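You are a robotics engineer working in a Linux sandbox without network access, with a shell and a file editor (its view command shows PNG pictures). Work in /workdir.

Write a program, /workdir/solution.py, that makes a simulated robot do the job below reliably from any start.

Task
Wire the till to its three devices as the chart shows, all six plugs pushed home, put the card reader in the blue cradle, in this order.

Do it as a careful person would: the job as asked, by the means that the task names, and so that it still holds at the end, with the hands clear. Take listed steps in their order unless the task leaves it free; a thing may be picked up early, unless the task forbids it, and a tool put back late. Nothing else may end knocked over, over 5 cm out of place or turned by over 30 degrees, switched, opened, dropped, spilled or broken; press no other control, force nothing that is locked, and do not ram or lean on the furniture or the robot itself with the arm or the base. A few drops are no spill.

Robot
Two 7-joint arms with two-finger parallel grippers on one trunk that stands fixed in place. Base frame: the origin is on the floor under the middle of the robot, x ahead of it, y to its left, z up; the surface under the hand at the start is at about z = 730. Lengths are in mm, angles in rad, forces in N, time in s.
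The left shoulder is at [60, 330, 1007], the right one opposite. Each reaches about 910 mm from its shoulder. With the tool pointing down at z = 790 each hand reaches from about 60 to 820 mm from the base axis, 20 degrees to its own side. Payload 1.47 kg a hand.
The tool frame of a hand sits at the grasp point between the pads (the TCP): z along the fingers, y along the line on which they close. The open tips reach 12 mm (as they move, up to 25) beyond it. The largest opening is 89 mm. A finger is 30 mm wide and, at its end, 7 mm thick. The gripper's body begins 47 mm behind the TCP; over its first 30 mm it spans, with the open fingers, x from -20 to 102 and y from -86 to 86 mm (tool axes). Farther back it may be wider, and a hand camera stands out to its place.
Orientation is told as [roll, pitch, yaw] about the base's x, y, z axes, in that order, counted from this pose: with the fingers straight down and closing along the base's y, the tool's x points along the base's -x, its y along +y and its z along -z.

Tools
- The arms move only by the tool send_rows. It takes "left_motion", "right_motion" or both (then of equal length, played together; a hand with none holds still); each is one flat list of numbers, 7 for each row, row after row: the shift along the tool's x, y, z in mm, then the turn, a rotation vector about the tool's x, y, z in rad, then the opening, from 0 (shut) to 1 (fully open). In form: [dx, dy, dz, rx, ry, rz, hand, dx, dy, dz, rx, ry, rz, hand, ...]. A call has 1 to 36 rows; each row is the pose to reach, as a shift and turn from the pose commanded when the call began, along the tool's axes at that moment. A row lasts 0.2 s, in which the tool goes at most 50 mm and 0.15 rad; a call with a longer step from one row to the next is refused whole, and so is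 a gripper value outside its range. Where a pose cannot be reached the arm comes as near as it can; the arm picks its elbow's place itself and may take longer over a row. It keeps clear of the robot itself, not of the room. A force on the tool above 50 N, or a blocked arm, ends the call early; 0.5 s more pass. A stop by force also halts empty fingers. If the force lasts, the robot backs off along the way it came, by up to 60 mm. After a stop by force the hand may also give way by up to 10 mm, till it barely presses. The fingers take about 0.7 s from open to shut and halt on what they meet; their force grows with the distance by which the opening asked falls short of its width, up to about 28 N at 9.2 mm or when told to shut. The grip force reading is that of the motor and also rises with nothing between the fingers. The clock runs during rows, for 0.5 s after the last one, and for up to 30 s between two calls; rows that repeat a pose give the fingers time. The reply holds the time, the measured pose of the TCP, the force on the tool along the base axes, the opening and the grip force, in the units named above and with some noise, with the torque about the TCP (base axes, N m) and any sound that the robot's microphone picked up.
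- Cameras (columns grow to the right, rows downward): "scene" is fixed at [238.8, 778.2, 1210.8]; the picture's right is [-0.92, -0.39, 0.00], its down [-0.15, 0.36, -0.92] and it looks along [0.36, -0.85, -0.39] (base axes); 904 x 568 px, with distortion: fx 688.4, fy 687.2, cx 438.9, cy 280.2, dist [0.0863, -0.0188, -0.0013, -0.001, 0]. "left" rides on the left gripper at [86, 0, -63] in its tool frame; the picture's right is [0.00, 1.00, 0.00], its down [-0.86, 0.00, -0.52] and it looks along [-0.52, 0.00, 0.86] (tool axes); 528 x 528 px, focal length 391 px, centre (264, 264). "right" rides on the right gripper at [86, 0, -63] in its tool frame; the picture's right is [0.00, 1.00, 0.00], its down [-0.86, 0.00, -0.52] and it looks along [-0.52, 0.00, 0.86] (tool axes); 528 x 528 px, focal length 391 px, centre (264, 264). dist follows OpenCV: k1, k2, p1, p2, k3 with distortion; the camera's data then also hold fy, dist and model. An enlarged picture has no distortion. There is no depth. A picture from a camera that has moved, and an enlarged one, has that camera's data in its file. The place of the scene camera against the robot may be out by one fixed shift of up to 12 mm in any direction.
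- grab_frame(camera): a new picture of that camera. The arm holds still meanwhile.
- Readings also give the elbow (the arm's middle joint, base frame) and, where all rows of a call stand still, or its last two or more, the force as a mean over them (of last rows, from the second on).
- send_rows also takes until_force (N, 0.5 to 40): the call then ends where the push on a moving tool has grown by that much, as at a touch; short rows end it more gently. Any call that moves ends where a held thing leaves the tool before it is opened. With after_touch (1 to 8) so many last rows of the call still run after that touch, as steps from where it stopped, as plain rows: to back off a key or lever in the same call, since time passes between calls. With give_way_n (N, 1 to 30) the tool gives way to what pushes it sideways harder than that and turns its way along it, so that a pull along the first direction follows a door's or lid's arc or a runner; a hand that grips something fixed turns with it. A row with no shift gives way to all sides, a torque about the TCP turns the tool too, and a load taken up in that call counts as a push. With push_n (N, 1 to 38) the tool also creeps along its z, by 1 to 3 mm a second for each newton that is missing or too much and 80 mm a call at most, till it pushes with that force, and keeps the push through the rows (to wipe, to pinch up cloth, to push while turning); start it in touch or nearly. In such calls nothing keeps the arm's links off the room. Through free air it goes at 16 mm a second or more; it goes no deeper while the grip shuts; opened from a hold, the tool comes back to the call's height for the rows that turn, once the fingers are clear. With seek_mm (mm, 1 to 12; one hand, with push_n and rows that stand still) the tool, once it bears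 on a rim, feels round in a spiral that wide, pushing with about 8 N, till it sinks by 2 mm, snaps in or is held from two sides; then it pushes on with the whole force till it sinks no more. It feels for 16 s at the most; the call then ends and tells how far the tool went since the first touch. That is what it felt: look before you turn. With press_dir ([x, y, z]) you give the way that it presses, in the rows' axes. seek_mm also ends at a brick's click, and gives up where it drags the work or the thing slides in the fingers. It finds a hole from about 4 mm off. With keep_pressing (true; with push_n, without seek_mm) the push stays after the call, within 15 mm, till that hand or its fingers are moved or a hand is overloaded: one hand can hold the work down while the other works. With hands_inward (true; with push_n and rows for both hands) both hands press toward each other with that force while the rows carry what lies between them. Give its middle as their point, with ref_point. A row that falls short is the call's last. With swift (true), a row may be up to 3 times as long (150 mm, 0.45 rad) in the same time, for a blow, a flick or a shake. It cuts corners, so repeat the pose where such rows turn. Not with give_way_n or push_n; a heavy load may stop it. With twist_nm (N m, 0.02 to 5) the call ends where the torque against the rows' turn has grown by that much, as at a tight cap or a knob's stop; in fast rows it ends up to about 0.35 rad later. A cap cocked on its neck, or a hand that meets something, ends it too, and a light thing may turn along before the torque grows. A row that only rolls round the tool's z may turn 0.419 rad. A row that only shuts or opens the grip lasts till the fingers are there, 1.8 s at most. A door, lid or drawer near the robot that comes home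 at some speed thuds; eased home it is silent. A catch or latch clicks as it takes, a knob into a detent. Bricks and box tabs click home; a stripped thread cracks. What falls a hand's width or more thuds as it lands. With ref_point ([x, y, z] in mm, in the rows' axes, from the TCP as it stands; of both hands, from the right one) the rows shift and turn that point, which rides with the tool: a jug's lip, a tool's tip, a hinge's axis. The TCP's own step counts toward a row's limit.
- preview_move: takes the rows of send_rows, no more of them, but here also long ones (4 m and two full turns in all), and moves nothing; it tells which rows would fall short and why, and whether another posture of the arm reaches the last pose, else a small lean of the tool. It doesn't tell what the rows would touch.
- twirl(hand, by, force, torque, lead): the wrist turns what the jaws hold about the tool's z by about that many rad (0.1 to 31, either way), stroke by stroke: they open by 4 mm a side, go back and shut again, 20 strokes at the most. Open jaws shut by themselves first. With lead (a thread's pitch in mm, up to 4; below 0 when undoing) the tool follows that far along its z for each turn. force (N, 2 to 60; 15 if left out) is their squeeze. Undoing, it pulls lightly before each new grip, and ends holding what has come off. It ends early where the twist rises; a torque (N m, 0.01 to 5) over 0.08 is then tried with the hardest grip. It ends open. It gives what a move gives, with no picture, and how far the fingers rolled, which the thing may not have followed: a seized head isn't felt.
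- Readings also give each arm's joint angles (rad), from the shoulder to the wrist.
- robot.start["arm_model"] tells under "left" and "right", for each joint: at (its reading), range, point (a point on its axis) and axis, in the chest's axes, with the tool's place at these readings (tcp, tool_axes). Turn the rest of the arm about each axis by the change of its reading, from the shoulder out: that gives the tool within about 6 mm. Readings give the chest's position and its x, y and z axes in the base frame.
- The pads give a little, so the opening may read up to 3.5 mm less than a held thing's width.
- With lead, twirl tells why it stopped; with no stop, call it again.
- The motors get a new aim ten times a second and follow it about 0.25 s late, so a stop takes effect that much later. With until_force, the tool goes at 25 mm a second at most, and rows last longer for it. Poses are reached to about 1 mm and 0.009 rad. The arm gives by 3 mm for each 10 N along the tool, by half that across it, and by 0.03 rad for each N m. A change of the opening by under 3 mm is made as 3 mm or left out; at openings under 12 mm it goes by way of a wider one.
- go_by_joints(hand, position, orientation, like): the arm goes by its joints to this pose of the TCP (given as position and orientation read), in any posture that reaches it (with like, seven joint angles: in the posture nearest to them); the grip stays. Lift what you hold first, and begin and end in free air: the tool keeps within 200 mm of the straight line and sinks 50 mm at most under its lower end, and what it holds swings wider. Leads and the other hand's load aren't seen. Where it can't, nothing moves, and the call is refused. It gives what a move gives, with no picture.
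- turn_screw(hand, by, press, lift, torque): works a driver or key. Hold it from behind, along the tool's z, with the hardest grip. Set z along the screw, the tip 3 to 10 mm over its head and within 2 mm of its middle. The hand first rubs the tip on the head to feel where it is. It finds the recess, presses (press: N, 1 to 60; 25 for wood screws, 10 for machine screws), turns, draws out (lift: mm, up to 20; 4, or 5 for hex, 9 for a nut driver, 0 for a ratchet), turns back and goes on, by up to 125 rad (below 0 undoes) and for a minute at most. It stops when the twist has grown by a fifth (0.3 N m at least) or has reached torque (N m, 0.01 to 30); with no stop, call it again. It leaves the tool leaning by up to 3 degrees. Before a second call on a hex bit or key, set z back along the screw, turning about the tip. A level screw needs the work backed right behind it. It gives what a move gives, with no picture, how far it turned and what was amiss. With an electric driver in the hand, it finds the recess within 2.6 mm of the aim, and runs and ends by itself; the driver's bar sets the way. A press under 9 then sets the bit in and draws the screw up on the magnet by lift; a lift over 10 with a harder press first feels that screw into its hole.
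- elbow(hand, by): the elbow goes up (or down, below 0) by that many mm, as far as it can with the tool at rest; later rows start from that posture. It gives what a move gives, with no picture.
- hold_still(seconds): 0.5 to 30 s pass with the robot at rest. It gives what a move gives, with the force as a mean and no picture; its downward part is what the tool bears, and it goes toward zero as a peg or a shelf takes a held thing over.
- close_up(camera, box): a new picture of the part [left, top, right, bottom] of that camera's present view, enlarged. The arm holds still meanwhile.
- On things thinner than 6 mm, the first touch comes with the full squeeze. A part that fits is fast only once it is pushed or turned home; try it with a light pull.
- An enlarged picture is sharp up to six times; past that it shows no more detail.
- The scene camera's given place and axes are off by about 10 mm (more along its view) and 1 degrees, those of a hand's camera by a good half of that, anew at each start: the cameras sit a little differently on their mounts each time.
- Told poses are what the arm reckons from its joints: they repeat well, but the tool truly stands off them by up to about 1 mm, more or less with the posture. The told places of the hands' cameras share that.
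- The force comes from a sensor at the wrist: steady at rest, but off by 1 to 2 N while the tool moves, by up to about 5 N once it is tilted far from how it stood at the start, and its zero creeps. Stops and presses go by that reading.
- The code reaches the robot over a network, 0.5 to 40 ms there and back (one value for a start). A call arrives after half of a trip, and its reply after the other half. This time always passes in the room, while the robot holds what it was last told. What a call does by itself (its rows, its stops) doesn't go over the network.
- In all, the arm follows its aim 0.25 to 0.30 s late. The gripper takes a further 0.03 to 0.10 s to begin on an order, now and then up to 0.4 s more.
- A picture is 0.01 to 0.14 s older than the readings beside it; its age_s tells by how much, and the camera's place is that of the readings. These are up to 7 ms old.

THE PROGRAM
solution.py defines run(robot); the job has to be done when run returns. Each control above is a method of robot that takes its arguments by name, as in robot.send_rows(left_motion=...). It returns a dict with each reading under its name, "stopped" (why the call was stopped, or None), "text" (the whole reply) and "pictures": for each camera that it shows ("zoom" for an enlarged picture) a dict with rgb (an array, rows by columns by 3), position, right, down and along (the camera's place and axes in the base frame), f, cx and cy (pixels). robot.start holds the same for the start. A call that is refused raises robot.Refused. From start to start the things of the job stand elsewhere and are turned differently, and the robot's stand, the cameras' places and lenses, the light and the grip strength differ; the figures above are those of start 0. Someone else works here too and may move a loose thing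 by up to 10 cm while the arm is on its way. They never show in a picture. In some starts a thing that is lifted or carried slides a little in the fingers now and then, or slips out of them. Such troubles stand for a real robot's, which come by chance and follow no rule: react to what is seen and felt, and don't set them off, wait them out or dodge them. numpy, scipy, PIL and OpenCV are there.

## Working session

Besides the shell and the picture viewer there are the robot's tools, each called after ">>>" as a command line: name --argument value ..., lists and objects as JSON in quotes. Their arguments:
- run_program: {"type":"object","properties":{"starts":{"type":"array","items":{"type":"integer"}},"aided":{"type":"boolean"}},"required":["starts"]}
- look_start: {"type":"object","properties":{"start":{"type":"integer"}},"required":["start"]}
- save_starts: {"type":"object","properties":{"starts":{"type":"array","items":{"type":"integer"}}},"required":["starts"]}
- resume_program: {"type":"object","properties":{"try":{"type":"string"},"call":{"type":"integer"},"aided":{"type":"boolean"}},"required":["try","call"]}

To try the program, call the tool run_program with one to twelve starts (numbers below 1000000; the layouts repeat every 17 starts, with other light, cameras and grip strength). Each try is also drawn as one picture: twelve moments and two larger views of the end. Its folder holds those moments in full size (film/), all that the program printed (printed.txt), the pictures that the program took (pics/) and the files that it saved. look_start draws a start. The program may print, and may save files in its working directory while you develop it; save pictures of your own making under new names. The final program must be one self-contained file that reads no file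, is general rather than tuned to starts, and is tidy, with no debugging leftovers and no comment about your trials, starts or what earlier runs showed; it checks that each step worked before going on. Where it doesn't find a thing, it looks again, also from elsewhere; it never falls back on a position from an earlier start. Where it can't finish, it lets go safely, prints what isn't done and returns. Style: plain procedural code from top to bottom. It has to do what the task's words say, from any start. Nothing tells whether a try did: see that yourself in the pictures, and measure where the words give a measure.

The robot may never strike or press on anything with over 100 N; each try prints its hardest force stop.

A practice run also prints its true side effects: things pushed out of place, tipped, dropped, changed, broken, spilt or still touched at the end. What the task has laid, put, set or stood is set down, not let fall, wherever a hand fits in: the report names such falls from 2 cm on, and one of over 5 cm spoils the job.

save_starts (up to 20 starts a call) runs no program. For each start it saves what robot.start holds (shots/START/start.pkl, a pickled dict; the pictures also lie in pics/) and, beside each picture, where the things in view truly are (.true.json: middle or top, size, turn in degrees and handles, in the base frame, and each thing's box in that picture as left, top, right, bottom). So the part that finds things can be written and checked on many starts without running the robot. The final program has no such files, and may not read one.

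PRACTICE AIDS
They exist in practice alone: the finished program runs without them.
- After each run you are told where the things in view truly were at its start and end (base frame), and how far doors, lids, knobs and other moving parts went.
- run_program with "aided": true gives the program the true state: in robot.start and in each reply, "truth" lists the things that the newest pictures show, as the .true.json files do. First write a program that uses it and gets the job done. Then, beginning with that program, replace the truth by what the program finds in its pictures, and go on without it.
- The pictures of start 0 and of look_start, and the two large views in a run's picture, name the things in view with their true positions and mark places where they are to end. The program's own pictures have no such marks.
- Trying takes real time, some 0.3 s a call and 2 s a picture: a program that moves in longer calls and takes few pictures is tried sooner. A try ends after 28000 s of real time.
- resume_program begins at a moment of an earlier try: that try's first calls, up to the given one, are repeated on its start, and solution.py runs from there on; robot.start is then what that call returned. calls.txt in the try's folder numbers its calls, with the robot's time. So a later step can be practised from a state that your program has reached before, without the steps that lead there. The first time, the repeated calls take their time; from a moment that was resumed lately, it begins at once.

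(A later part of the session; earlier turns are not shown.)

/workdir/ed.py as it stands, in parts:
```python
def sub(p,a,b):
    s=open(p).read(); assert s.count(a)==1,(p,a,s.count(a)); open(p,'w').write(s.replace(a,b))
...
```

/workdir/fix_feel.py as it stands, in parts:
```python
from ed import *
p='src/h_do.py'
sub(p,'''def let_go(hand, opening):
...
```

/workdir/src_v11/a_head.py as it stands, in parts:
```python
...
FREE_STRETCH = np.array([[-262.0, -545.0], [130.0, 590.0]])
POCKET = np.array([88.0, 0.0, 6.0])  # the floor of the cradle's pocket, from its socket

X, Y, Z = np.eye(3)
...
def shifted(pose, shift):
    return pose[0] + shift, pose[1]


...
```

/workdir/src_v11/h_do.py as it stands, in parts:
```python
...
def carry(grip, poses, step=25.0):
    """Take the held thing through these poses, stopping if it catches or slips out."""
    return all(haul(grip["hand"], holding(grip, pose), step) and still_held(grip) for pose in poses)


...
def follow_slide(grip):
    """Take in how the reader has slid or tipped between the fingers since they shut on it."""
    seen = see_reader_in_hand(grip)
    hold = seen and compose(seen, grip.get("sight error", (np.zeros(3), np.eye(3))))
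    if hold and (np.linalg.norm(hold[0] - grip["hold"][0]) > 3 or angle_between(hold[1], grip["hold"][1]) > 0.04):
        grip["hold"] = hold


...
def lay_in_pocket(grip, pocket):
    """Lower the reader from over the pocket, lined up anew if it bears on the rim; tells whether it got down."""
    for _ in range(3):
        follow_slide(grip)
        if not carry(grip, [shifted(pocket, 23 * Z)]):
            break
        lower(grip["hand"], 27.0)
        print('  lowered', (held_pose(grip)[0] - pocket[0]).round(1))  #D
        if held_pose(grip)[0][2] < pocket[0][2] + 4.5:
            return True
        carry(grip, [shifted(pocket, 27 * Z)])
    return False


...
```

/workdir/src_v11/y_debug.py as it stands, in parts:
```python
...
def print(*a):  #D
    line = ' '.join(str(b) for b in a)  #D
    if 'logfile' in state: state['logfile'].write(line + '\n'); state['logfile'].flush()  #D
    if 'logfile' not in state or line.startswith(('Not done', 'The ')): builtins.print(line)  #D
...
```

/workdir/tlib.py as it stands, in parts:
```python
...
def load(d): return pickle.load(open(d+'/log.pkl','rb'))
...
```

>>> run_program --starts '[312,313,314,315,316,317,318,319,320,321,322,323]'

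```text
start 312: the program ran to its end; ended at 1017 s after 711 calls; force stops 0; side effects: none; picture: runs/027_start312/film.png
truly, at the start (base frame, mm): blue lead middle [452.0, 562.0, 733.0]; blue plug middle [580.0, 595.0, 737.0], turned -118.0 degrees; blue plug middle [494.0, 437.0, 737.0], turned -118.0 degrees; yellow lead middle [386.0, 138.0, 730.0]; yellow plug middle [440.0, 278.0, 737.0], turned -69.0 degrees; yellow plug middle [520.0, 73.0, 737.0], turned -69.0 degrees; red lead middle [528.0, -6.0, 734.0]; red plug middle [633.0, 87.0, 737.0], turned -94.0 degrees; red plug middle [621.0, -93.0, 737.0], turned -94.0 degrees; card reader middle [594.0, -213.0, 744.0], turned 76.0 degrees; blue cradle top [743.0, 35.0, 760.0], turned -90.0 degrees
truly, at the end (base frame, mm): blue lead middle [549.0, 433.0, 741.0]; blue plug middle [639.0, 540.0, 754.0], turned -90.0 degrees; blue plug middle [639.0, 325.0, 754.0], turned -90.0 degrees; yellow lead middle [550.0, 44.0, 742.0]; yellow plug middle [641.0, 175.0, 754.0], turned -90.0 degrees; yellow plug middle [641.0, -95.0, 754.0], turned -90.0 degrees; red lead middle [547.0, 139.0, 741.0]; red plug middle [640.0, 250.0, 754.0], turned -90.0 degrees; red plug middle [640.0, 35.0, 754.0], turned -90.0 degrees; card reader middle [743.0, 33.0, 774.0], turned 90.0 degrees; blue cradle top [743.0, 35.0, 760.0], turned -90.0 degrees; birthday candle pack middle [547.0, -500.0, 787.0], turned -94.0 degrees; party whistle pack middle [547.0, -420.0, 787.0], turned -87.0 degrees; party balloon pack middle [547.0, -340.0, 787.0], turned -88.0 degrees; party balloon pack middle [613.0, -500.0, 787.0], turned -94.0 degrees; birthday candle pack middle [613.0, -420.0, 787.0], turned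 -87.0 degrees
The till is wired and the card reader lies in its cradle.

start 313: the program ran to its end; ended at 902 s after 690 calls; force stops 0; side effects: none; picture: runs/027_start313/film.png
truly, at the start (base frame, mm): blue lead middle [562.0, 333.0, 733.0]; blue plug middle [661.0, 421.0, 737.0], turned -91.0 degrees; blue plug middle [657.0, 241.0, 737.0], turned -91.0 degrees; yellow lead middle [512.0, 34.0, 733.0]; yellow plug middle [579.0, 168.0, 737.0], turned -74.0 degrees; yellow plug middle [641.0, -43.0, 737.0], turned -74.0 degrees; red lead middle [562.0, -226.0, 733.0]; red plug middle [661.0, -138.0, 737.0], turned -92.0 degrees; red plug middle [656.0, -318.0, 737.0], turned -92.0 degrees; card reader middle [552.0, -427.0, 744.0], turned 168.0 degrees; blue cradle top [793.0, -215.0, 760.0], turned -90.0 degrees
truly, at the end (base frame, mm): blue lead middle [599.0, 183.0, 741.0]; blue plug middle [689.0, 290.0, 754.0], turned -90.0 degrees; blue plug middle [689.0, 75.0, 754.0], turned -90.0 degrees; yellow lead middle [601.0, -210.0, 742.0]; yellow plug middle [691.0, -75.0, 754.0], turned -90.0 degrees; yellow plug middle [691.0, -345.0, 754.0], turned -90.0 degrees; red lead middle [599.0, -107.0, 740.0]; red plug middle [690.0, 0.0, 754.0], turned -90.0 degrees; red plug middle [690.0, -215.0, 754.0], turned -90.0 degrees; card reader middle [791.0, -215.0, 774.0], turned -90.0 degrees; blue cradle top [793.0, -215.0, 760.0], turned -90.0 degrees; party balloon pack middle [597.0, -590.0, 787.0], turned -88.0 degrees; party whistle pack middle [597.0, -670.0, 787.0], turned -87.0 degrees
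The till is wired and the card reader lies in its cradle.

start 314: the program ran to its end; ended at 891 s after 679 calls; force stops 0; side effects: none; picture: runs/027_start314/film.png
truly, at the start (base frame, mm): blue lead middle [438.0, 355.0, 733.0]; blue plug middle [532.0, 448.0, 737.0], turned -88.0 degrees; blue plug middle [537.0, 268.0, 737.0], turned -88.0 degrees; yellow lead middle [445.0, 15.0, 733.0]; yellow plug middle [567.0, 104.0, 737.0], turned -101.0 degrees; yellow plug middle [524.0, -112.0, 737.0], turned -101.0 degrees; red lead middle [444.0, -118.0, 734.0]; red plug middle [502.0, -1.0, 737.0], turned -71.0 degrees; red plug middle [567.0, -170.0, 737.0], turned -69.0 degrees; card reader middle [545.0, -368.0, 744.0], turned 55.0 degrees; blue cradle top [743.0, -165.0, 760.0], turned -90.0 degrees; party balloon pack middle [547.0, -540.0, 787.0], turned -88.0 degrees
truly, at the end (base frame, mm): blue lead middle [549.0, 233.0, 740.0]; blue plug middle [639.0, 340.0, 754.0], turned -90.0 degrees; blue plug middle [639.0, 125.0, 754.0], turned -90.0 degrees; yellow lead middle [551.0, -159.0, 742.0]; yellow plug middle [641.0, -25.0, 754.0], turned -90.0 degrees; yellow plug middle [641.0, -295.0, 754.0], turned -90.0 degrees; red lead middle [549.0, -58.0, 740.0]; red plug middle [640.0, 50.0, 754.0], turned -90.0 degrees; red plug middle [640.0, -165.0, 754.0], turned -90.0 degrees; card reader middle [742.0, -165.0, 774.0], turned -90.0 degrees; blue cradle top [743.0, -165.0, 760.0], turned -90.0 degrees; party balloon pack middle [547.0, -540.0, 787.0], turned -88.0 degrees; party whistle pack middle [547.0, -620.0, 787.0], turned -87.0 degrees; birthday candle pack middle [547.0, -700.0, 787.0], turned -94.0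 degrees; party whistle pack middle [613.0, -540.0, 787.0], turned -88.0 degrees; birthday candle pack middle [613.0, -620.0, 787.0], turned -87.0 degrees
The till is wired and the card reader lies in its cradle.

start 315: the program ran to its end; ended at 913 s after 721 calls; force stops 0; side effects: none; picture: runs/027_start315/film.png
truly, at the start (base frame, mm): blue lead middle [535.0, 360.0, 733.0]; blue plug middle [589.0, 481.0, 737.0], turned -67.0 degrees; blue plug middle [660.0, 316.0, 737.0], turned -67.0 degrees; yellow lead middle [439.0, 51.0, 733.0]; yellow plug middle [537.0, 165.0, 737.0], turned -87.0 degrees; yellow plug middle [545.0, -55.0, 737.0], turned -87.0 degrees; red lead middle [407.0, -46.0, 734.0]; red plug middle [505.0, 37.0, 737.0], turned -97.0 degrees; red plug middle [502.0, -145.0, 737.0], turned -94.0 degrees; card reader middle [482.0, -304.0, 744.0], turned 94.0 degrees; blue cradle top [743.0, -65.0, 760.0], turned -90.0 degrees; party balloon pack middle [547.0, -440.0, 787.0], turned -88.0 degrees; party whistle pack middle [613.0, -440.0, 787.0], turned -88.0 degrees
truly, at the end (base frame, mm): blue lead middle [549.0, 332.0, 740.0]; blue plug middle [639.0, 440.0, 754.0], turned -89.0 degrees; blue plug middle [639.0, 225.0, 754.0], turned -90.0 degrees; yellow lead middle [552.0, -60.0, 740.0]; yellow plug middle [641.0, 75.0, 754.0], turned -90.0 degrees; yellow plug middle [641.0, -195.0, 754.0], turned -90.0 degrees; red lead middle [549.0, 43.0, 741.0]; red plug middle [640.0, 150.0, 754.0], turned -90.0 degrees; red plug middle [640.0, -65.0, 754.0], turned -90.0 degrees; card reader middle [741.0, -66.0, 774.0], turned -90.0 degrees; blue cradle top [743.0, -65.0, 760.0], turned -90.0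 degrees; party whistle pack middle [547.0, -520.0, 787.0], turned -87.0 degrees; birthday candle pack middle [547.0, -600.0, 787.0], turned -94.0 degrees; party balloon pack middle [547.0, -440.0, 787.0], turned -88.0 degrees; birthday candle pack middle [613.0, -520.0, 787.0], turned -87.0 degrees; card tray middle [580.0, -520.0, 741.0], turned -90.0 degrees
The till is wired and the card reader lies in its cradle.

start 316: the program ran to its end; ended at 953 s after 721 calls; force stops 0; side effects: none; picture: runs/027_start316/film.png
truly, at the start (base frame, mm): blue lead middle [443.0, 329.0, 733.0]; blue plug middle [526.0, 433.0, 737.0], turned -81.0 degrees; blue plug middle [553.0, 255.0, 737.0], turned -81.0 degrees; yellow lead middle [433.0, 34.0, 733.0]; yellow plug middle [489.0, 173.0, 737.0], turned -69.0 degrees; yellow plug middle [567.0, -33.0, 737.0], turned -69.0 degrees; red lead middle [552.0, -213.0, 733.0]; red plug middle [580.0, -88.0, 737.0], turned -53.0 degrees; red plug middle [689.0, -231.0, 737.0], turned -53.0 degrees; card reader middle [599.0, -381.0, 744.0], turned 144.0 degrees; blue cradle top [743.0, -165.0, 760.0], turned -90.0 degrees
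truly, at the end (base frame, mm): blue lead middle [549.0, 231.0, 741.0]; blue plug middle [639.0, 340.0, 754.0], turned -90.0 degrees; blue plug middle [639.0, 125.0, 754.0], turned -91.0 degrees; yellow lead middle [551.0, -159.0, 742.0]; yellow plug middle [641.0, -25.0, 754.0], turned -90.0 degrees; yellow plug middle [641.0, -295.0, 754.0], turned -90.0 degrees; red lead middle [548.0, -51.0, 740.0]; red plug middle [640.0, 50.0, 754.0], turned -90.0 degrees; red plug middle [640.0, -165.0, 754.0], turned -90.0 degrees; card reader middle [741.0, -166.0, 774.0], turned -90.0 degrees; blue cradle top [743.0, -165.0, 760.0], turned -90.0 degrees; party balloon pack middle [547.0, -540.0, 787.0], turned -88.0 degrees; tomato price ticket middle [479.0, 675.0, 757.0], turned -90.0 degrees; party whistle pack middle [547.0, -620.0, 787.0], turned -87.0 degrees; birthday candle pack middle [547.0, -700.0, 787.0], turned -94.0 degrees; party whistle pack middle [613.0, -540.0, 787.0], turned -88.0 degrees
The till is wired and the card reader lies in its cradle.

start 317: the program ran to its end; ended at 884 s after 684 calls; force stops 0; side effects: none; picture: runs/027_start317/film.png
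truly, at the start (base frame, mm): blue lead middle [653.0, 305.0, 733.0]; blue plug middle [755.0, 388.0, 737.0], turned -94.0 degrees; blue plug middle [744.0, 209.0, 737.0], turned -94.0 degrees; yellow lead middle [508.0, 29.0, 733.0]; yellow plug middle [635.0, 108.0, 737.0], turned -105.0 degrees; yellow plug middle [577.0, -104.0, 737.0], turned -105.0 degrees; red lead middle [570.0, -352.0, 733.0]; red plug middle [650.0, -247.0, 737.0], turned -80.0 degrees; red plug middle [680.0, -424.0, 737.0], turned -80.0 degrees; card reader middle [571.0, -388.0, 747.0], turned -96.0 degrees; blue cradle top [793.0, -215.0, 760.0], turned -90.0 degrees; party balloon pack middle [597.0, -590.0, 787.0], turned -88.0 degrees
truly, at the end (base frame, mm): blue lead middle [599.0, 183.0, 741.0]; blue plug middle [689.0, 290.0, 754.0], turned -90.0 degrees; blue plug middle [689.0, 75.0, 754.0], turned -90.0 degrees; yellow lead middle [601.0, -210.0, 742.0]; yellow plug middle [691.0, -75.0, 754.0], turned -90.0 degrees; yellow plug middle [691.0, -345.0, 754.0], turned -90.0 degrees; red lead middle [599.0, -107.0, 741.0]; red plug middle [690.0, 0.0, 754.0], turned -90.0 degrees; red plug middle [690.0, -215.0, 754.0], turned -91.0 degrees; card reader middle [795.0, -214.0, 774.0], turned 89.0 degrees; blue cradle top [793.0, -215.0, 760.0], turned -90.0 degrees; party balloon pack middle [597.0, -590.0, 787.0], turned -88.0 degrees; party whistle pack middle [597.0, -670.0, 787.0], turned -87.0 degrees
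The till is wired and the card reader lies in its cradle.

start 318: the program ran to its end; ended at 843 s after 655 calls; force stops 0; side effects: none; picture: runs/027_start318/film.png
truly, at the start (base frame, mm): blue lead middle [538.0, 393.0, 733.0]; blue plug middle [641.0, 476.0, 737.0], turned -94.0 degrees; blue plug middle [627.0, 296.0, 737.0], turned -94.0 degrees; yellow lead middle [414.0, 37.0, 733.0]; yellow plug middle [537.0, 123.0, 737.0], turned -102.0 degrees; yellow plug middle [490.0, -92.0, 737.0], turned -102.0 degrees; red lead middle [495.0, -154.0, 733.0]; red plug middle [586.0, -63.0, 737.0], turned -86.0 degrees; red plug middle [598.0, -242.0, 737.0], turned -86.0 degrees; card reader middle [502.0, -353.0, 744.0], turned 61.0 degrees; blue cradle top [743.0, -115.0, 760.0], turned -90.0 degrees; party balloon pack middle [547.0, -490.0, 787.0], turned -88.0 degrees; party whistle pack middle [613.0, -490.0, 787.0], turned -88.0 degrees
truly, at the end (base frame, mm): blue lead middle [549.0, 283.0, 741.0]; blue plug middle [639.0, 390.0, 754.0], turned -90.0 degrees; blue plug middle [639.0, 175.0, 754.0], turned -91.0 degrees; red lead middle [550.0, -4.0, 740.0]; red plug middle [640.0, 100.0, 754.0], turned -90.0 degrees; card reader middle [741.0, -117.0, 774.0], turned 90.0 degrees; blue cradle top [743.0, -115.0, 760.0], turned -90.0 degrees; party balloon pack middle [547.0, -490.0, 787.0], turned -88.0 degrees; party whistle pack middle [547.0, -570.0, 787.0], turned -87.0 degrees; birthday candle pack middle [547.0, -650.0, 787.0], turned -94.0 degrees; party whistle pack middle [613.0, -490.0, 787.0], turned -88.0 degrees; birthday candle pack middle [613.0, -570.0, 787.0], turned -87.0 degrees; card tray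 middle [580.0, -570.0, 741.0], turned -90.0 degrees; party balloon pack middle [613.0, -650.0, 787.0], turned -94.0 degrees
The till is wired and the card reader lies in its cradle.

start 319: the program ran to its end; ended at 1013 s after 761 calls; force stops 0; side effects: none; picture: runs/027_start319/film.png
truly, at the start (base frame, mm): blue lead middle [500.0, 355.0, 733.0]; blue plug middle [622.0, 408.0, 737.0], turned -109.0 degrees; blue plug middle [562.0, 238.0, 737.0], turned -109.0 degrees; yellow lead middle [611.0, 60.0, 733.0]; yellow plug middle [646.0, 202.0, 737.0], turned -62.0 degrees; yellow plug middle [749.0, 8.0, 737.0], turned -62.0 degrees; red lead middle [521.0, -92.0, 733.0]; red plug middle [577.0, 28.0, 737.0], turned -68.0 degrees; red plug middle [645.0, -139.0, 737.0], turned -68.0 degrees; card reader middle [610.0, -276.0, 744.0], turned 50.0 degrees; blue cradle top [793.0, -65.0, 760.0], turned -90.0 degrees
truly, at the end (base frame, mm): blue lead middle [599.0, 333.0, 741.0]; blue plug middle [689.0, 440.0, 754.0], turned -90.0 degrees; blue plug middle [689.0, 225.0, 754.0], turned -90.0 degrees; yellow lead middle [606.0, -60.0, 740.0]; yellow plug middle [691.0, 75.0, 754.0], turned -90.0 degrees; red lead middle [599.0, 43.0, 741.0]; red plug middle [690.0, 150.0, 754.0], turned -90.0 degrees; card reader middle [787.0, -64.0, 774.0], turned 90.0 degrees; blue cradle top [793.0, -65.0, 760.0], turned -90.0 degrees; party whistle pack middle [597.0, -520.0, 787.0], turned -87.0 degrees; birthday candle pack middle [597.0, -600.0, 787.0], turned -94.0 degrees; party balloon pack middle [597.0, -440.0, 787.0], turned -88.0 degrees; birthday candle pack middle [663.0, -520.0, 787.0], turned -87.0 degrees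; card tray middle [630.0, -520.0, 741.0], turned -90.0 degrees
The till is wired and the card reader lies in its cradle.

start 320: the program ran to its end; ended at 826 s after 651 calls; force stops 0; side effects: none; picture: runs/027_start320/film.png
truly, at the start (base frame, mm): blue lead middle [556.0, 421.0, 733.0]; blue plug middle [660.0, 504.0, 737.0], turned -94.0 degrees; blue plug middle [646.0, 324.0, 737.0], turned -94.0 degrees; yellow lead middle [614.0, 12.0, 733.0]; yellow plug middle [665.0, 153.0, 737.0], turned -67.0 degrees; yellow plug middle [751.0, -50.0, 737.0], turned -67.0 degrees; red lead middle [509.0, -44.0, 733.0]; red plug middle [582.0, 67.0, 738.0], turned -76.0 degrees; red plug middle [624.0, -108.0, 737.0], turned -76.0 degrees; card reader middle [510.0, -302.0, 744.0], turned -12.0 degrees; blue cradle top [793.0, -115.0, 760.0], turned -90.0 degrees
truly, at the end (base frame, mm): blue lead middle [599.0, 283.0, 741.0]; blue plug middle [689.0, 390.0, 754.0], turned -90.0 degrees; blue plug middle [689.0, 175.0, 754.0], turned -91.0 degrees; yellow lead middle [602.0, -111.0, 740.0]; yellow plug middle [691.0, 25.0, 754.0], turned -90.0 degrees; yellow plug middle [691.0, -245.0, 754.0], turned -90.0 degrees; red lead middle [599.0, -8.0, 741.0]; red plug middle [690.0, 100.0, 754.0], turned -90.0 degrees; red plug middle [690.0, -115.0, 754.0], turned -90.0 degrees; card reader middle [792.0, -116.0, 774.0], turned 90.0 degrees; blue cradle top [793.0, -115.0, 760.0], turned -90.0 degrees; party balloon pack middle [597.0, -490.0, 787.0], turned -88.0 degrees; party whistle pack middle [597.0, -570.0, 787.0], turned -87.0 degrees; birthday candle pack middle [597.0, -650.0, 787.0], turned -94.0 degrees; tomato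 price ticket middle [529.0, 725.0, 757.0], turned -90.0 degrees; party whistle pack middle [663.0, -490.0, 787.0], turned -88.0 degrees
The till is wired and the card reader lies in its cradle.

start 321: the program ran to its end; ended at 921 s after 688 calls; force stops 0; side effects: none; picture: runs/027_start321/film.png
truly, at the start (base frame, mm): blue lead middle [622.0, 312.0, 733.0]; blue plug middle [642.0, 442.0, 737.0], turned -51.0 degrees; blue plug middle [754.0, 302.0, 737.0], turned -52.0 degrees; yellow lead middle [549.0, 248.0, 734.0]; yellow plug middle [689.0, 277.0, 738.0], turned -131.0 degrees; yellow plug middle [567.0, 94.0, 737.0], turned -126.0 degrees; red lead middle [520.0, -128.0, 733.0]; red plug middle [619.0, -39.0, 737.0], turned -91.0 degrees; red plug middle [615.0, -219.0, 737.0], turned -91.0 degrees; card reader middle [576.0, -293.0, 744.0], turned -111.0 degrees; blue cradle top [793.0, -115.0, 760.0], turned -90.0 degrees
truly, at the end (base frame, mm): blue lead middle [599.0, 282.0, 741.0]; blue plug middle [689.0, 390.0, 754.0], turned -90.0 degrees; blue plug middle [689.0, 175.0, 754.0], turned -90.0 degrees; yellow lead middle [601.0, -109.0, 742.0]; yellow plug middle [691.0, 25.0, 754.0], turned -90.0 degrees; yellow plug middle [692.0, -245.0, 754.0], turned -90.0 degrees; red lead middle [599.0, -7.0, 740.0]; red plug middle [690.0, 100.0, 754.0], turned -90.0 degrees; red plug middle [690.0, -115.0, 754.0], turned -90.0 degrees; card reader middle [791.0, -116.0, 774.0], turned -90.0 degrees; blue cradle top [793.0, -115.0, 760.0], turned -90.0 degrees; party balloon pack middle [597.0, -490.0, 787.0], turned -88.0 degrees; party whistle pack middle [597.0, -570.0, 787.0], turned -87.0 degrees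; birthday candle pack middle [597.0, -650.0, 787.0], turned -94.0 degrees; party whistle pack middle [663.0, -490.0, 787.0], turned -88.0 degrees
The till is wired and the card reader lies in its cradle.

start 322: the program ran to its end; ended at 904 s after 685 calls; force stops 0; side effects: none; picture: runs/027_start322/film.png
truly, at the start (base frame, mm): blue lead middle [559.0, 290.0, 733.0]; blue plug middle [671.0, 361.0, 737.0], turned -101.0 degrees; blue plug middle [636.0, 184.0, 737.0], turned -101.0 degrees; yellow lead middle [498.0, -146.0, 734.0]; yellow plug middle [605.0, -38.0, 737.0], turned -89.0 degrees; yellow plug middle [595.0, -258.0, 737.0], turned -92.0 degrees; red lead middle [501.0, -278.0, 733.0]; red plug middle [584.0, -179.0, 737.0], turned -82.0 degrees; red plug middle [612.0, -356.0, 737.0], turned -85.0 degrees; card reader middle [629.0, -432.0, 744.0], turned -89.0 degrees; blue cradle top [793.0, -265.0, 760.0], turned -90.0 degrees
truly, at the end (base frame, mm): blue lead middle [599.0, 132.0, 741.0]; blue plug middle [689.0, 240.0, 754.0], turned -90.0 degrees; blue plug middle [689.0, 25.0, 754.0], turned -90.0 degrees; yellow lead middle [601.0, -260.0, 742.0]; yellow plug middle [691.0, -125.0, 754.0], turned -90.0 degrees; yellow plug middle [691.0, -395.0, 754.0], turned -90.0 degrees; red lead middle [599.0, -157.0, 740.0]; red plug middle [690.0, -50.0, 754.0], turned -90.0 degrees; red plug middle [690.0, -265.0, 754.0], turned -90.0 degrees; card reader middle [789.0, -265.0, 774.0], turned -90.0 degrees; blue cradle top [793.0, -265.0, 760.0], turned -90.0 degrees; party balloon pack middle [597.0, -640.0, 787.0], turned -88.0 degrees; party whistle pack middle [597.0, -720.0, 787.0], turned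 -87.0 degrees
The till is wired and the card reader lies in its cradle.

start 323: the program ran to its end; ended at 773 s after 618 calls; force stops 0; side effects: none; picture: runs/027_start323/film.png
truly, at the start (base frame, mm): blue lead middle [467.0, 225.0, 733.0]; blue plug middle [561.0, 318.0, 737.0], turned -88.0 degrees; blue plug middle [566.0, 138.0, 737.0], turned -88.0 degrees; yellow lead middle [422.0, 53.0, 734.0]; yellow plug middle [501.0, 181.0, 738.0], turned -79.0 degrees; yellow plug middle [544.0, -35.0, 737.0], turned -79.0 degrees; red lead middle [442.0, -166.0, 733.0]; red plug middle [568.0, -125.0, 737.0], turned -115.0 degrees; red plug middle [491.0, -288.0, 737.0], turned -115.0 degrees; card reader middle [613.0, -397.0, 744.0], turned -63.0 degrees; blue cradle top [743.0, -165.0, 760.0], turned -90.0 degrees; party balloon pack middle [547.0, -540.0, 787.0], turned -88.0 degrees
truly, at the end (base frame, mm): blue lead middle [549.0, 233.0, 740.0]; blue plug middle [639.0, 340.0, 754.0], turned -90.0 degrees; blue plug middle [639.0, 125.0, 754.0], turned -90.0 degrees; yellow lead middle [551.0, -159.0, 742.0]; yellow plug middle [641.0, -25.0, 754.0], turned -90.0 degrees; yellow plug middle [641.0, -295.0, 754.0], turned -90.0 degrees; red lead middle [549.0, -57.0, 740.0]; red plug middle [640.0, 50.0, 754.0], turned -90.0 degrees; red plug middle [640.0, -165.0, 754.0], turned -90.0 degrees; card reader middle [741.0, -168.0, 774.0], turned -90.0 degrees; blue cradle top [743.0, -165.0, 760.0], turned -90.0 degrees; party balloon pack middle [547.0, -540.0, 787.0], turned -88.0 degrees; party whistle pack middle [547.0, -620.0, 787.0], turned -87.0 degrees; birthday candle pack middle [547.0, -700.0, 787.0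], turned -94.0 degrees; party whistle pack middle [613.0, -540.0, 787.0], turned -88.0 degrees; birthday candle pack middle [613.0, -620.0, 787.0], turned -87.0 degrees
The till is wired and the card reader lies in its cradle.
```

```bash
cd /workdir && python endview.py 027 318,319,315,316
```

```text
(no output)
```

View /workdir/m.jpg

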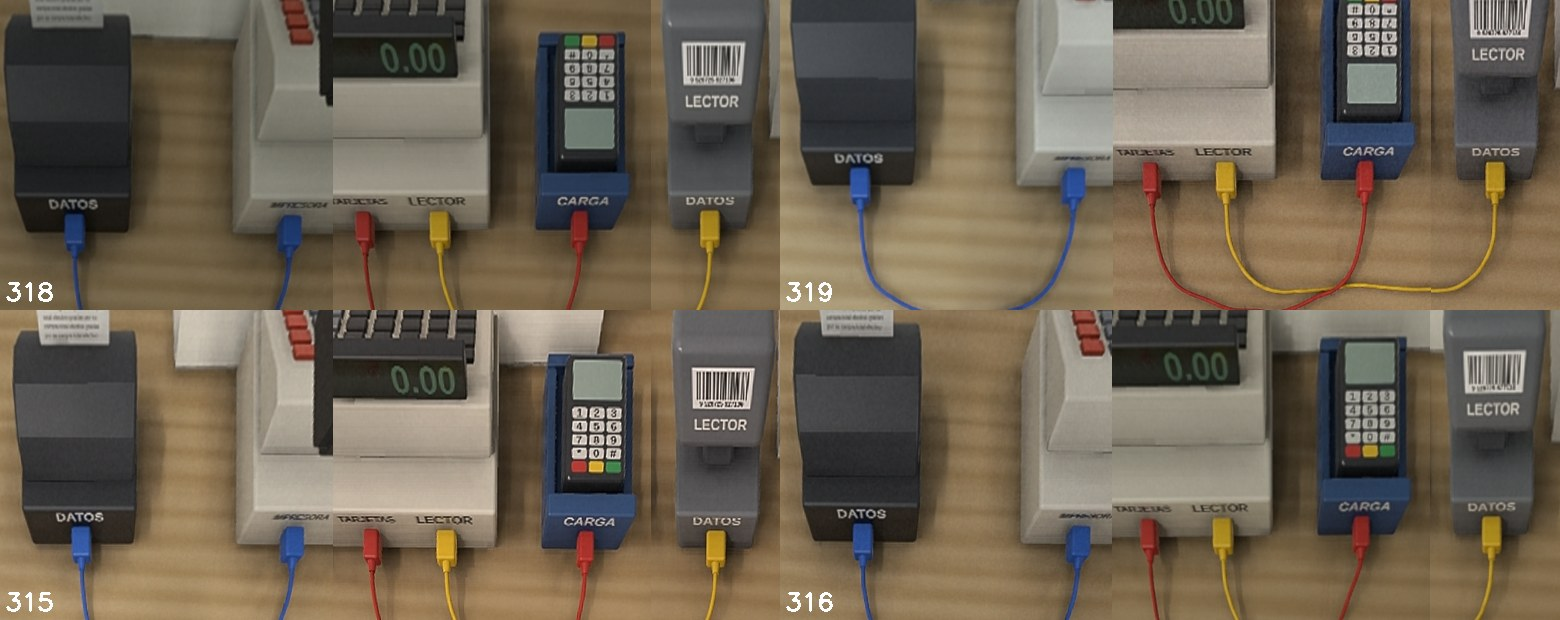

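View /workdir/runs/027_start319/film.png

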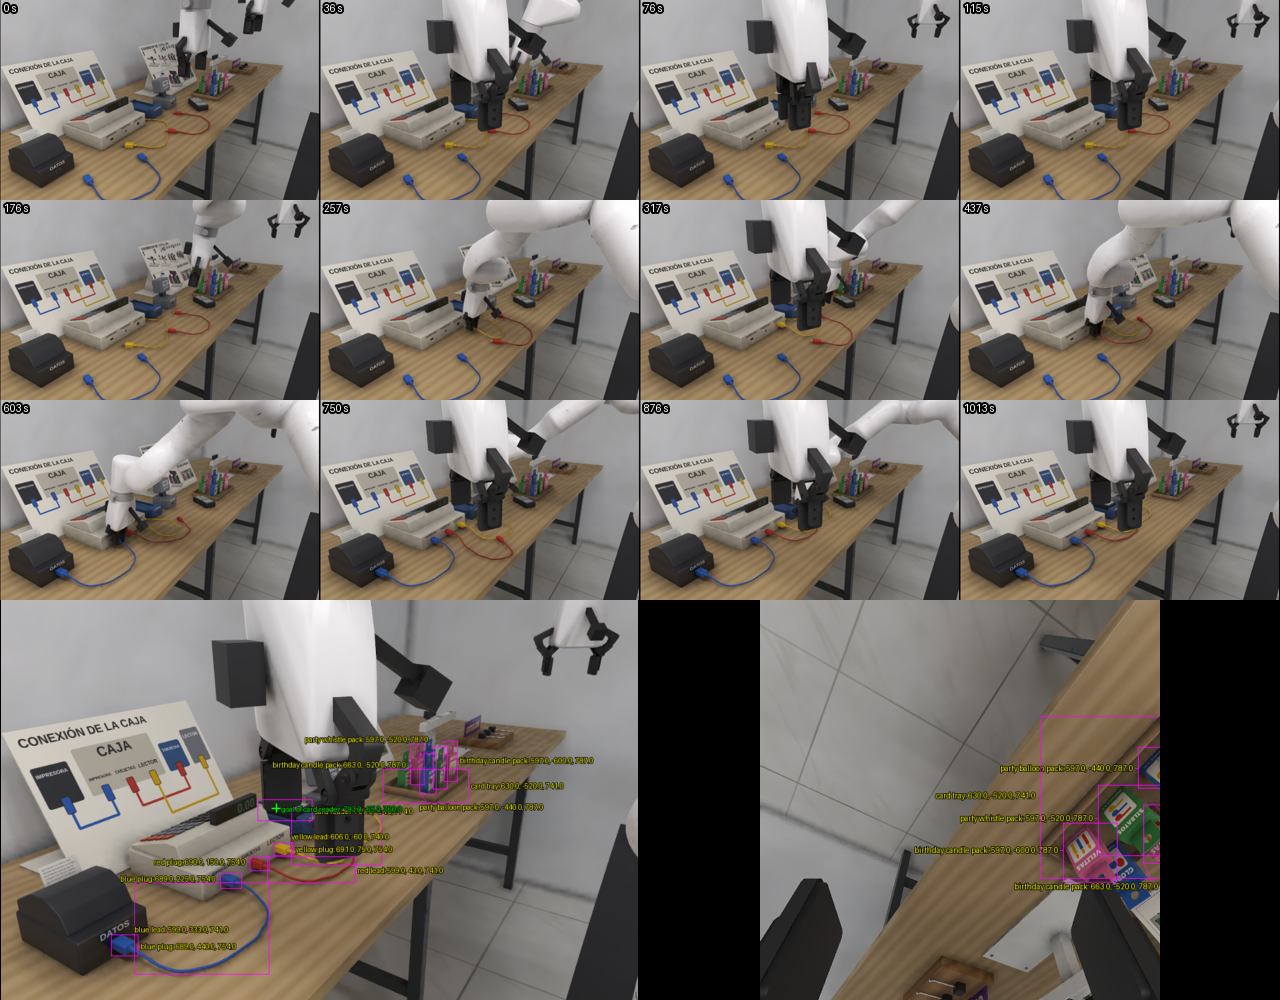

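```bash
cd /workdir && cat > u4.py <<'EOF'
import glob,re,numpy as np,json
def nums(l): return [float(x) for x in re.findall(r'-?\d+\.?\d*(?:e-?\d+)?',l)]
rows=[]
for f in sorted(glob.glob('runs/02[0136]_*/log.txt')):
    s=int(f.split('start')[1].split('/')[0]); T=[]
    for g in glob.glob(f'shots/{s%17}/pics/000_*.true.json'): T+=json.load(open(g))['things']
    cr=[t for t in T if t['name']=='blue cradle'][0]['top']; face=cr[0]-88
    L=open(f).read().split('\n'); sock=None; X={}; snap={}; end={}; cur=None; inc=None; low=[]; seen={}
    for i,l in enumerate(L):
        if l.startswith('DO'): cur=re.search(r"\('(\w+)', '(\w+)'\)",l); cur=cur and cur.groups()
        if l.startswith('socket') and cur: sock=nums(l)[:3]
        if l.startswith('  socket slid'): X[cur]=np.array(sock)+nums(l)[:3]
        if l.startswith('  press') and 'SNAP' in l and cur in X:
            n=nums(l); end[cur]=(X[cur][0]+n[0]+0.15*n[3]-face)
        if l.startswith('  in cradle'): inc=nums(l)[:3]
        if l.startswith('  lowered'): low.append(nums(l))
    k=('red','cradle')
    if k in X:
        rows.append([X[k][0]-face,np.mean([v[0] for v in X.values()])-face,end.get(k,np.nan),np.mean(list(end.values())),X[k][1]-cr[1]])
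        print(f.split('/')[1],np.round(rows[-1],1),inc,low)
rows=np.array(rows); print(np.nanmean(rows,0).round(2),np.nanstd(rows,0).round(2))
EOF
python u4.py; sed -n 1,109p src/g_d_reader.py | grep -n "pocket_pose" -A12 | head -40
```

```text
020_start115 [-0.  -0.8 -2.8 -2.3  0.2] [0.7, 0.8, -1.1] [[0.3, 0.5, -0.3]]
020_start116 [-2.8 -4.3 -4.6 -3.4  0.7] [-0.4, 0.3, -1.1] [[1.0, 0.4, -0.3]]
020_start117 [ 0.8  0.3 -2.2 -1.6  0.5] [1.3, -0.0, -0.0] [[0.4, 0.2, -1.0]]
020_start86 [-1.5 -2.2 -3.6 -3.1  0.1] [0.6, 0.9, -0.7] [[-0.9, 0.7, 1.8]]
020_start87 [ 3.9  0.1 -0.2 -2.  -1. ] [-0.8, -0.1, -0.2] [[0.9, 0.2, -0.2]]
020_start88 [   0.  -117.3   -2.  -118.9   -0.2] [3.5, 0.3, -1.0] [[0.4, -0.0, 4.3]]
020_start90 [-1.6 -1.6 -3.  -2.7 -0.7] [0.5, 0.2, -1.4] [[-0.6, -0.6, -1.5]]
020_start91 [-2.2 -0.9 -4.7 -2.8  0.7] [0.2, -0.1, 0.9] [[0.5, -0.8, 0.9]]
020_start93 [-0.4 -1.1 -1.3 -2.6  0.5] [1.4, -0.5, -0.9] [[-0.1, 0.5, 1.7]]
020_start94 [-0.3 -0.9 -2.3 -2.3 -0.1] [3.1, -0.4, -1.0] [[-0.2, -0.0, 2.7]]
020_start95 [-0.5 -0.9 -2.2 -2.2  0.2] [1.7, -0.9, -1.2] [[0.3, -0.2, -0.8]]
020_start97 [-1.  -1.5 -2.8 -3.1 -0.5] [-0.1, 0.4, -1.2] [[-0.3, 0.6, -1.0]]
021_start101 [ 0.8 -1.3 -1.5 -2.7 -0. ] [1.0, -0.2, -1.5] [[1.8, 0.6, -0.7]]
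021_start102 [-0.8 -1.2 -3.5 -2.8 -0.8] [0.7, -1.0, -0.8] [[0.6, -0.3, -0.4]]
021_start103 [-0.5 -1.5 -2.3 -2.8 -0.6] [-0.2, -1.9, -0.9] [[0.9, -0.3, 0.5]]
021_start104 [-2.2 -1.4 -3.9 -2.7 -0.1] [0.1, 0.1, -1.4] [[0.7, 0.7, -1.5]]
021_start105 [  -0.7 -117.6   -2.7 -119.1   -0.4] [1.4, -1.7, -1.0] [[-0.7, -0.5, 2.4]]
021_start109 [-1.000e-01 -1.173e+02 -2.000e+00 -1.185e+02  1.000e-01] [-1.2, 0.3, -0.5] [[0.1, 0.8, -0.8]]
021_start110 [-0.8 -1.5 -2.5 -2.7  0.2] [1.1, -0.5, -0.5] [[-0.5, -0.1, 3.6]]
021_start113 [  -1.3 -118.2   -3.2 -119.5    0.2] [1.2, 0.3, -0.8] [[-0.4, 0.1, 1.3]]
021_start120 [-0.  -1.4 -1.8 -2.6 -0.5] [1.5, 0.1, -0.9] [[-0.2, 0.1, 1.7]]
021_start123 [   0.7 -108.9   -1.7 -110.4   -0.5] [1.6, -1.9, -1.1] [[-0.1, -0.5, -0.5]]
021_start132 [-1.1 -0.9 -3.4 -2.6 -0.5] [-3.1, -0.6, -1.2] [[0.6, 0.3, -0.6]]
021_start133 [-1.2 -1.1 -3.5 -2.3  0.1] [1.3, -0.1, -1.2] [[1.5, -0.1, -0.9]]
023_start210 [-0.6 -3.1 -2.8 -3.7 -2.2] [1.2, -0.2, -3.5] [[0.9, -0.2, -3.0]]
023_start216 [-2.5 -1.5 -3.7 -2.9  0.9] [0.8, 1.2, 0.9] [[0.2, 0.1, 1.0]]
023_start217 [-0.1 -1.7 -2.7 -3.  -0.8] [-2.8, -1.0, -1.1] [[0.5, -0.0, -1.3]]
023_start218 [ 1.2 -1.3 -1.5 -2.7 -0.7] [1.3, -1.4, -0.5] [[0.4, -1.0, -0.2]]
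023_start219 [-2.  -1.4 -3.6 -2.8 -0.8] [-0.4, -0.4, -1.2] [[-0.5, 0.0, -0.6]]
023_start220 [-0.6 -1.5 -2.6 -3.3 -0.2] [-2.8, -0.5, -1.1] [[-0.1, 0.2, -0.8]]
026_start101 [ 1.1 -0.6 -0.9 -2.  -0.3] [0.7, -0.1, -1.0] [[0.6, 0.6, -0.3]]
026_start210 [-0.7 -3.1 -2.8 -3.5 -2.1] [-1.5, 0.5, -2.9] [[-0.9, 0.1, -2.6]]
026_start306 [-2.3 -2.3 -4.2 -3.7 -1.3] [-0.3, 0.6, -1.5] [[-0.1, 0.2, -1.1]]
026_start308 [-1.8 -2.3 -3.6 -3.7 -2.3] [-0.2, -0.7, -1.2] [[1.1, 0.2, -0.8]]
[ -0.62 -18.3   -2.71 -19.62  -0.37] [ 1.29 40.55  1.02 40.57  0.77]
73:def pocket_pose(grip):
74-    """Where the reader lies in the cradle, the way round that this grip brings it."""
75-    return pocket_middle(), turned(grip["style"][3] * np.pi)
76-
77-
78-def plan_cradle(scene):
79-    boxes = fixed_boxes(DEVICE_BOXES + BORDER_BOXES)
80-    way = np.array([[-165, 0, 26], [0, 0, 26], [0, 0, 0]])
81:    options = [(carry_cost(grip, [shifted(pocket_pose(grip), shift) for shift in way], boxes), grip)
82-               for grip in reader_grips(scene, firm=True)]
83-    cost, grip = min(options + [(np.inf, None)], key=lambda option: option[0])
84-    return {"do": cradle_reader, "thing": scene["reader"], "grip": grip, "cost": cost} if np.isfinite(cost) else None
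85-
86-
87-def plan_stowing(scene):
88-    """The next step toward having the reader in its cradle."""
89-    return scene["reader"] and (plan_cradle(scene) or plan_reader_aside(scene, lengthwise=True) or plan_reader_drag(scene))
90-
91-
92-def plan_wiring(scene):
93-    """The next step toward having every plug in its socket."""
```

```bash
cd /workdir && python - <<'EOF'
from ed import *
p='src/h_do.py'
sub(p,'''    """Lower the reader from over the pocket, lined up anew if it bears on the rim; tells whether it got down."""
    for _ in range(3):
        follow_slide(grip)
        if not carry(grip, [shifted(pocket, 23 * Z)]):
            break
''','''    """Lower the reader from over the pocket, feeling round for it while it bears on the rim; tells whether it got down."""
    for ahead, across in ((0, 0), (0, 0), (4, 0), (-4, 0), (0, 3), (0, -3)):
        follow_slide(grip)
        if not carry(grip, [shifted(pocket, np.array([ahead, across, 23.0]))]):
            break
''')
sub('src/a_head.py','POCKET = np.array([88.0, 0.0, 6.0])','POCKET = np.array([89.0, 0.0, 6.0])')
EOF
./build.sh; sed -i 's/^POCKET = np.array(\[89.0, 0.0, 6.0\])/POCKET = np.array([80.5, 0.0, 6.0])/' solution.py; grep -n "^POCKET" solution.py; cat fails.py sumlog.py
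```

```text
1979 solution.py
40:POCKET = np.array([80.5, 0.0, 6.0])  # the floor of the cradle's pocket, from its socket
import sys,glob
for f in sorted(glob.glob(f'runs/{sys.argv[1]}_start*/log.txt')):
    L=open(f).read().split('\n'); s=None
    for i,l in enumerate(L):
        if l.startswith('DO'): s=i
        if l.startswith('RESULT False'):
            print('==',f[5:-8])
            blk=[x for x in L[s:i] if 'go_b' not in x]
            for x in (blk if len(blk)<14 else blk[:1]+['...']+blk[-12:]): print(x[:170])
            print([x[:90] for x in L[i:i+40] if x.startswith('  reader')][:1])
import sys,re,glob
for d in sorted(glob.glob(f'runs/{sys.argv[1]}_start*'),key=lambda d:int(d.split('start')[1])):
    out=[];cur=''
    for l in open(d+'/log.txt'):
        if l.startswith('DO'):
            m=re.match(r"DO (\w+) (\w*) ?(?:\('(\w+)', '(\w+)'\))? ?(left|right) \[ ?(.*?)\]",l); st=[float(x) for x in m[6].split()]
            cur=m[1].split('_')[0][:4]+(':'+m[3][0].upper()+m[4][0] if m[3] else ':rd')+m[5][0].upper()+('^' if st[1]>4 and m[3] else '')+('' if (st[0]==-7 and st[2]==.17 and not st[3]) or not m[3] else '*')
        elif l.startswith('  try') and not l.rstrip().endswith(' 0 0'): cur+='+'
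        elif 'heard' in l and 'snap' not in l: cur+='<'+re.search(r"heard: ([^']*)",l)[1]+'>'
        elif l.startswith('RESULT'): out.append(cur+('' if 'True' in l else '!FAIL')); cur=''
        elif l.startswith('SCENE') and l.split()[1]!='3': out.append('S'+l.split()[1])
        elif l.startswith(('refused','Not done','The robot')): out.append(l[:30])
    print(d.split('start')[1],' '.join(out))
```

>>> run_program --starts '[323,319]'

```text
start 323: the program ran to its end; ended at 904 s after 684 calls; force stops 0; side effects: none; picture: runs/028_start323/film.png
truly, at the start (base frame, mm): blue lead middle [467.0, 225.0, 733.0]; blue plug middle [561.0, 318.0, 737.0], turned -88.0 degrees; blue plug middle [566.0, 138.0, 737.0], turned -88.0 degrees; yellow lead middle [422.0, 53.0, 734.0]; yellow plug middle [501.0, 181.0, 738.0], turned -79.0 degrees; yellow plug middle [544.0, -35.0, 737.0], turned -79.0 degrees; red lead middle [442.0, -166.0, 733.0]; red plug middle [568.0, -125.0, 737.0], turned -115.0 degrees; red plug middle [491.0, -288.0, 737.0], turned -115.0 degrees; card reader middle [613.0, -397.0, 744.0], turned -63.0 degrees; blue cradle top [743.0, -165.0, 760.0], turned -90.0 degrees; party balloon pack middle [547.0, -540.0, 787.0], turned -88.0 degrees
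truly, at the end (base frame, mm): blue lead middle [549.0, 232.0, 741.0]; blue plug middle [639.0, 340.0, 754.0], turned -90.0 degrees; blue plug middle [639.0, 125.0, 754.0], turned -90.0 degrees; yellow lead middle [552.0, -160.0, 740.0]; yellow plug middle [641.0, -25.0, 754.0], turned -90.0 degrees; yellow plug middle [641.0, -295.0, 754.0], turned -90.0 degrees; red lead middle [549.0, -58.0, 741.0]; red plug middle [640.0, 50.0, 754.0], turned -90.0 degrees; red plug middle [640.0, -165.0, 754.0], turned -90.0 degrees; card reader middle [738.0, -169.0, 774.0], turned -90.0 degrees; blue cradle top [743.0, -165.0, 760.0], turned -90.0 degrees; party balloon pack middle [547.0, -540.0, 787.0], turned -88.0 degrees; party whistle pack middle [547.0, -620.0, 787.0], turned -87.0 degrees; birthday candle pack middle [547.0, -700.0, 787.0], turned -94.0 degrees; party whistle pack middle [613.0, -540.0, 787.0], turned -88.0 degrees; birthday candle pack middle [613.0, -620.0, 787.0], turned -87.0 degrees
The till is wired and the card reader lies in its cradle.

start 319: the program ran to its end; ended at 1120 s after 838 calls; force stops 0; side effects: none; picture: runs/028_start319/film.png
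truly, at the start (base frame, mm): blue lead middle [500.0, 355.0, 733.0]; blue plug middle [622.0, 408.0, 737.0], turned -109.0 degrees; blue plug middle [562.0, 238.0, 737.0], turned -109.0 degrees; yellow lead middle [611.0, 60.0, 733.0]; yellow plug middle [646.0, 202.0, 737.0], turned -62.0 degrees; yellow plug middle [749.0, 8.0, 737.0], turned -62.0 degrees; red lead middle [521.0, -92.0, 733.0]; red plug middle [577.0, 28.0, 737.0], turned -68.0 degrees; red plug middle [645.0, -139.0, 737.0], turned -68.0 degrees; card reader middle [610.0, -276.0, 744.0], turned 50.0 degrees; blue cradle top [793.0, -65.0, 760.0], turned -90.0 degrees
truly, at the end (base frame, mm): blue lead middle [599.0, 333.0, 741.0]; blue plug middle [689.0, 440.0, 754.0], turned -90.0 degrees; blue plug middle [689.0, 225.0, 754.0], turned -91.0 degrees; yellow lead middle [606.0, -61.0, 740.0]; yellow plug middle [691.0, 75.0, 754.0], turned -90.0 degrees; red lead middle [599.0, 43.0, 741.0]; red plug middle [690.0, 150.0, 754.0], turned -90.0 degrees; card reader middle [788.0, -65.0, 774.0], turned 90.0 degrees; blue cradle top [793.0, -65.0, 760.0], turned -90.0 degrees; party whistle pack middle [597.0, -520.0, 787.0], turned -87.0 degrees; birthday candle pack middle [597.0, -600.0, 787.0], turned -94.0 degrees; party balloon pack middle [597.0, -440.0, 787.0], turned -88.0 degrees; birthday candle pack middle [663.0, -520.0, 787.0], turned -87.0 degrees; card tray middle [630.0, -520.0, 741.0], turned -90.0 degrees
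The till is wired and the card reader lies in its cradle.
```

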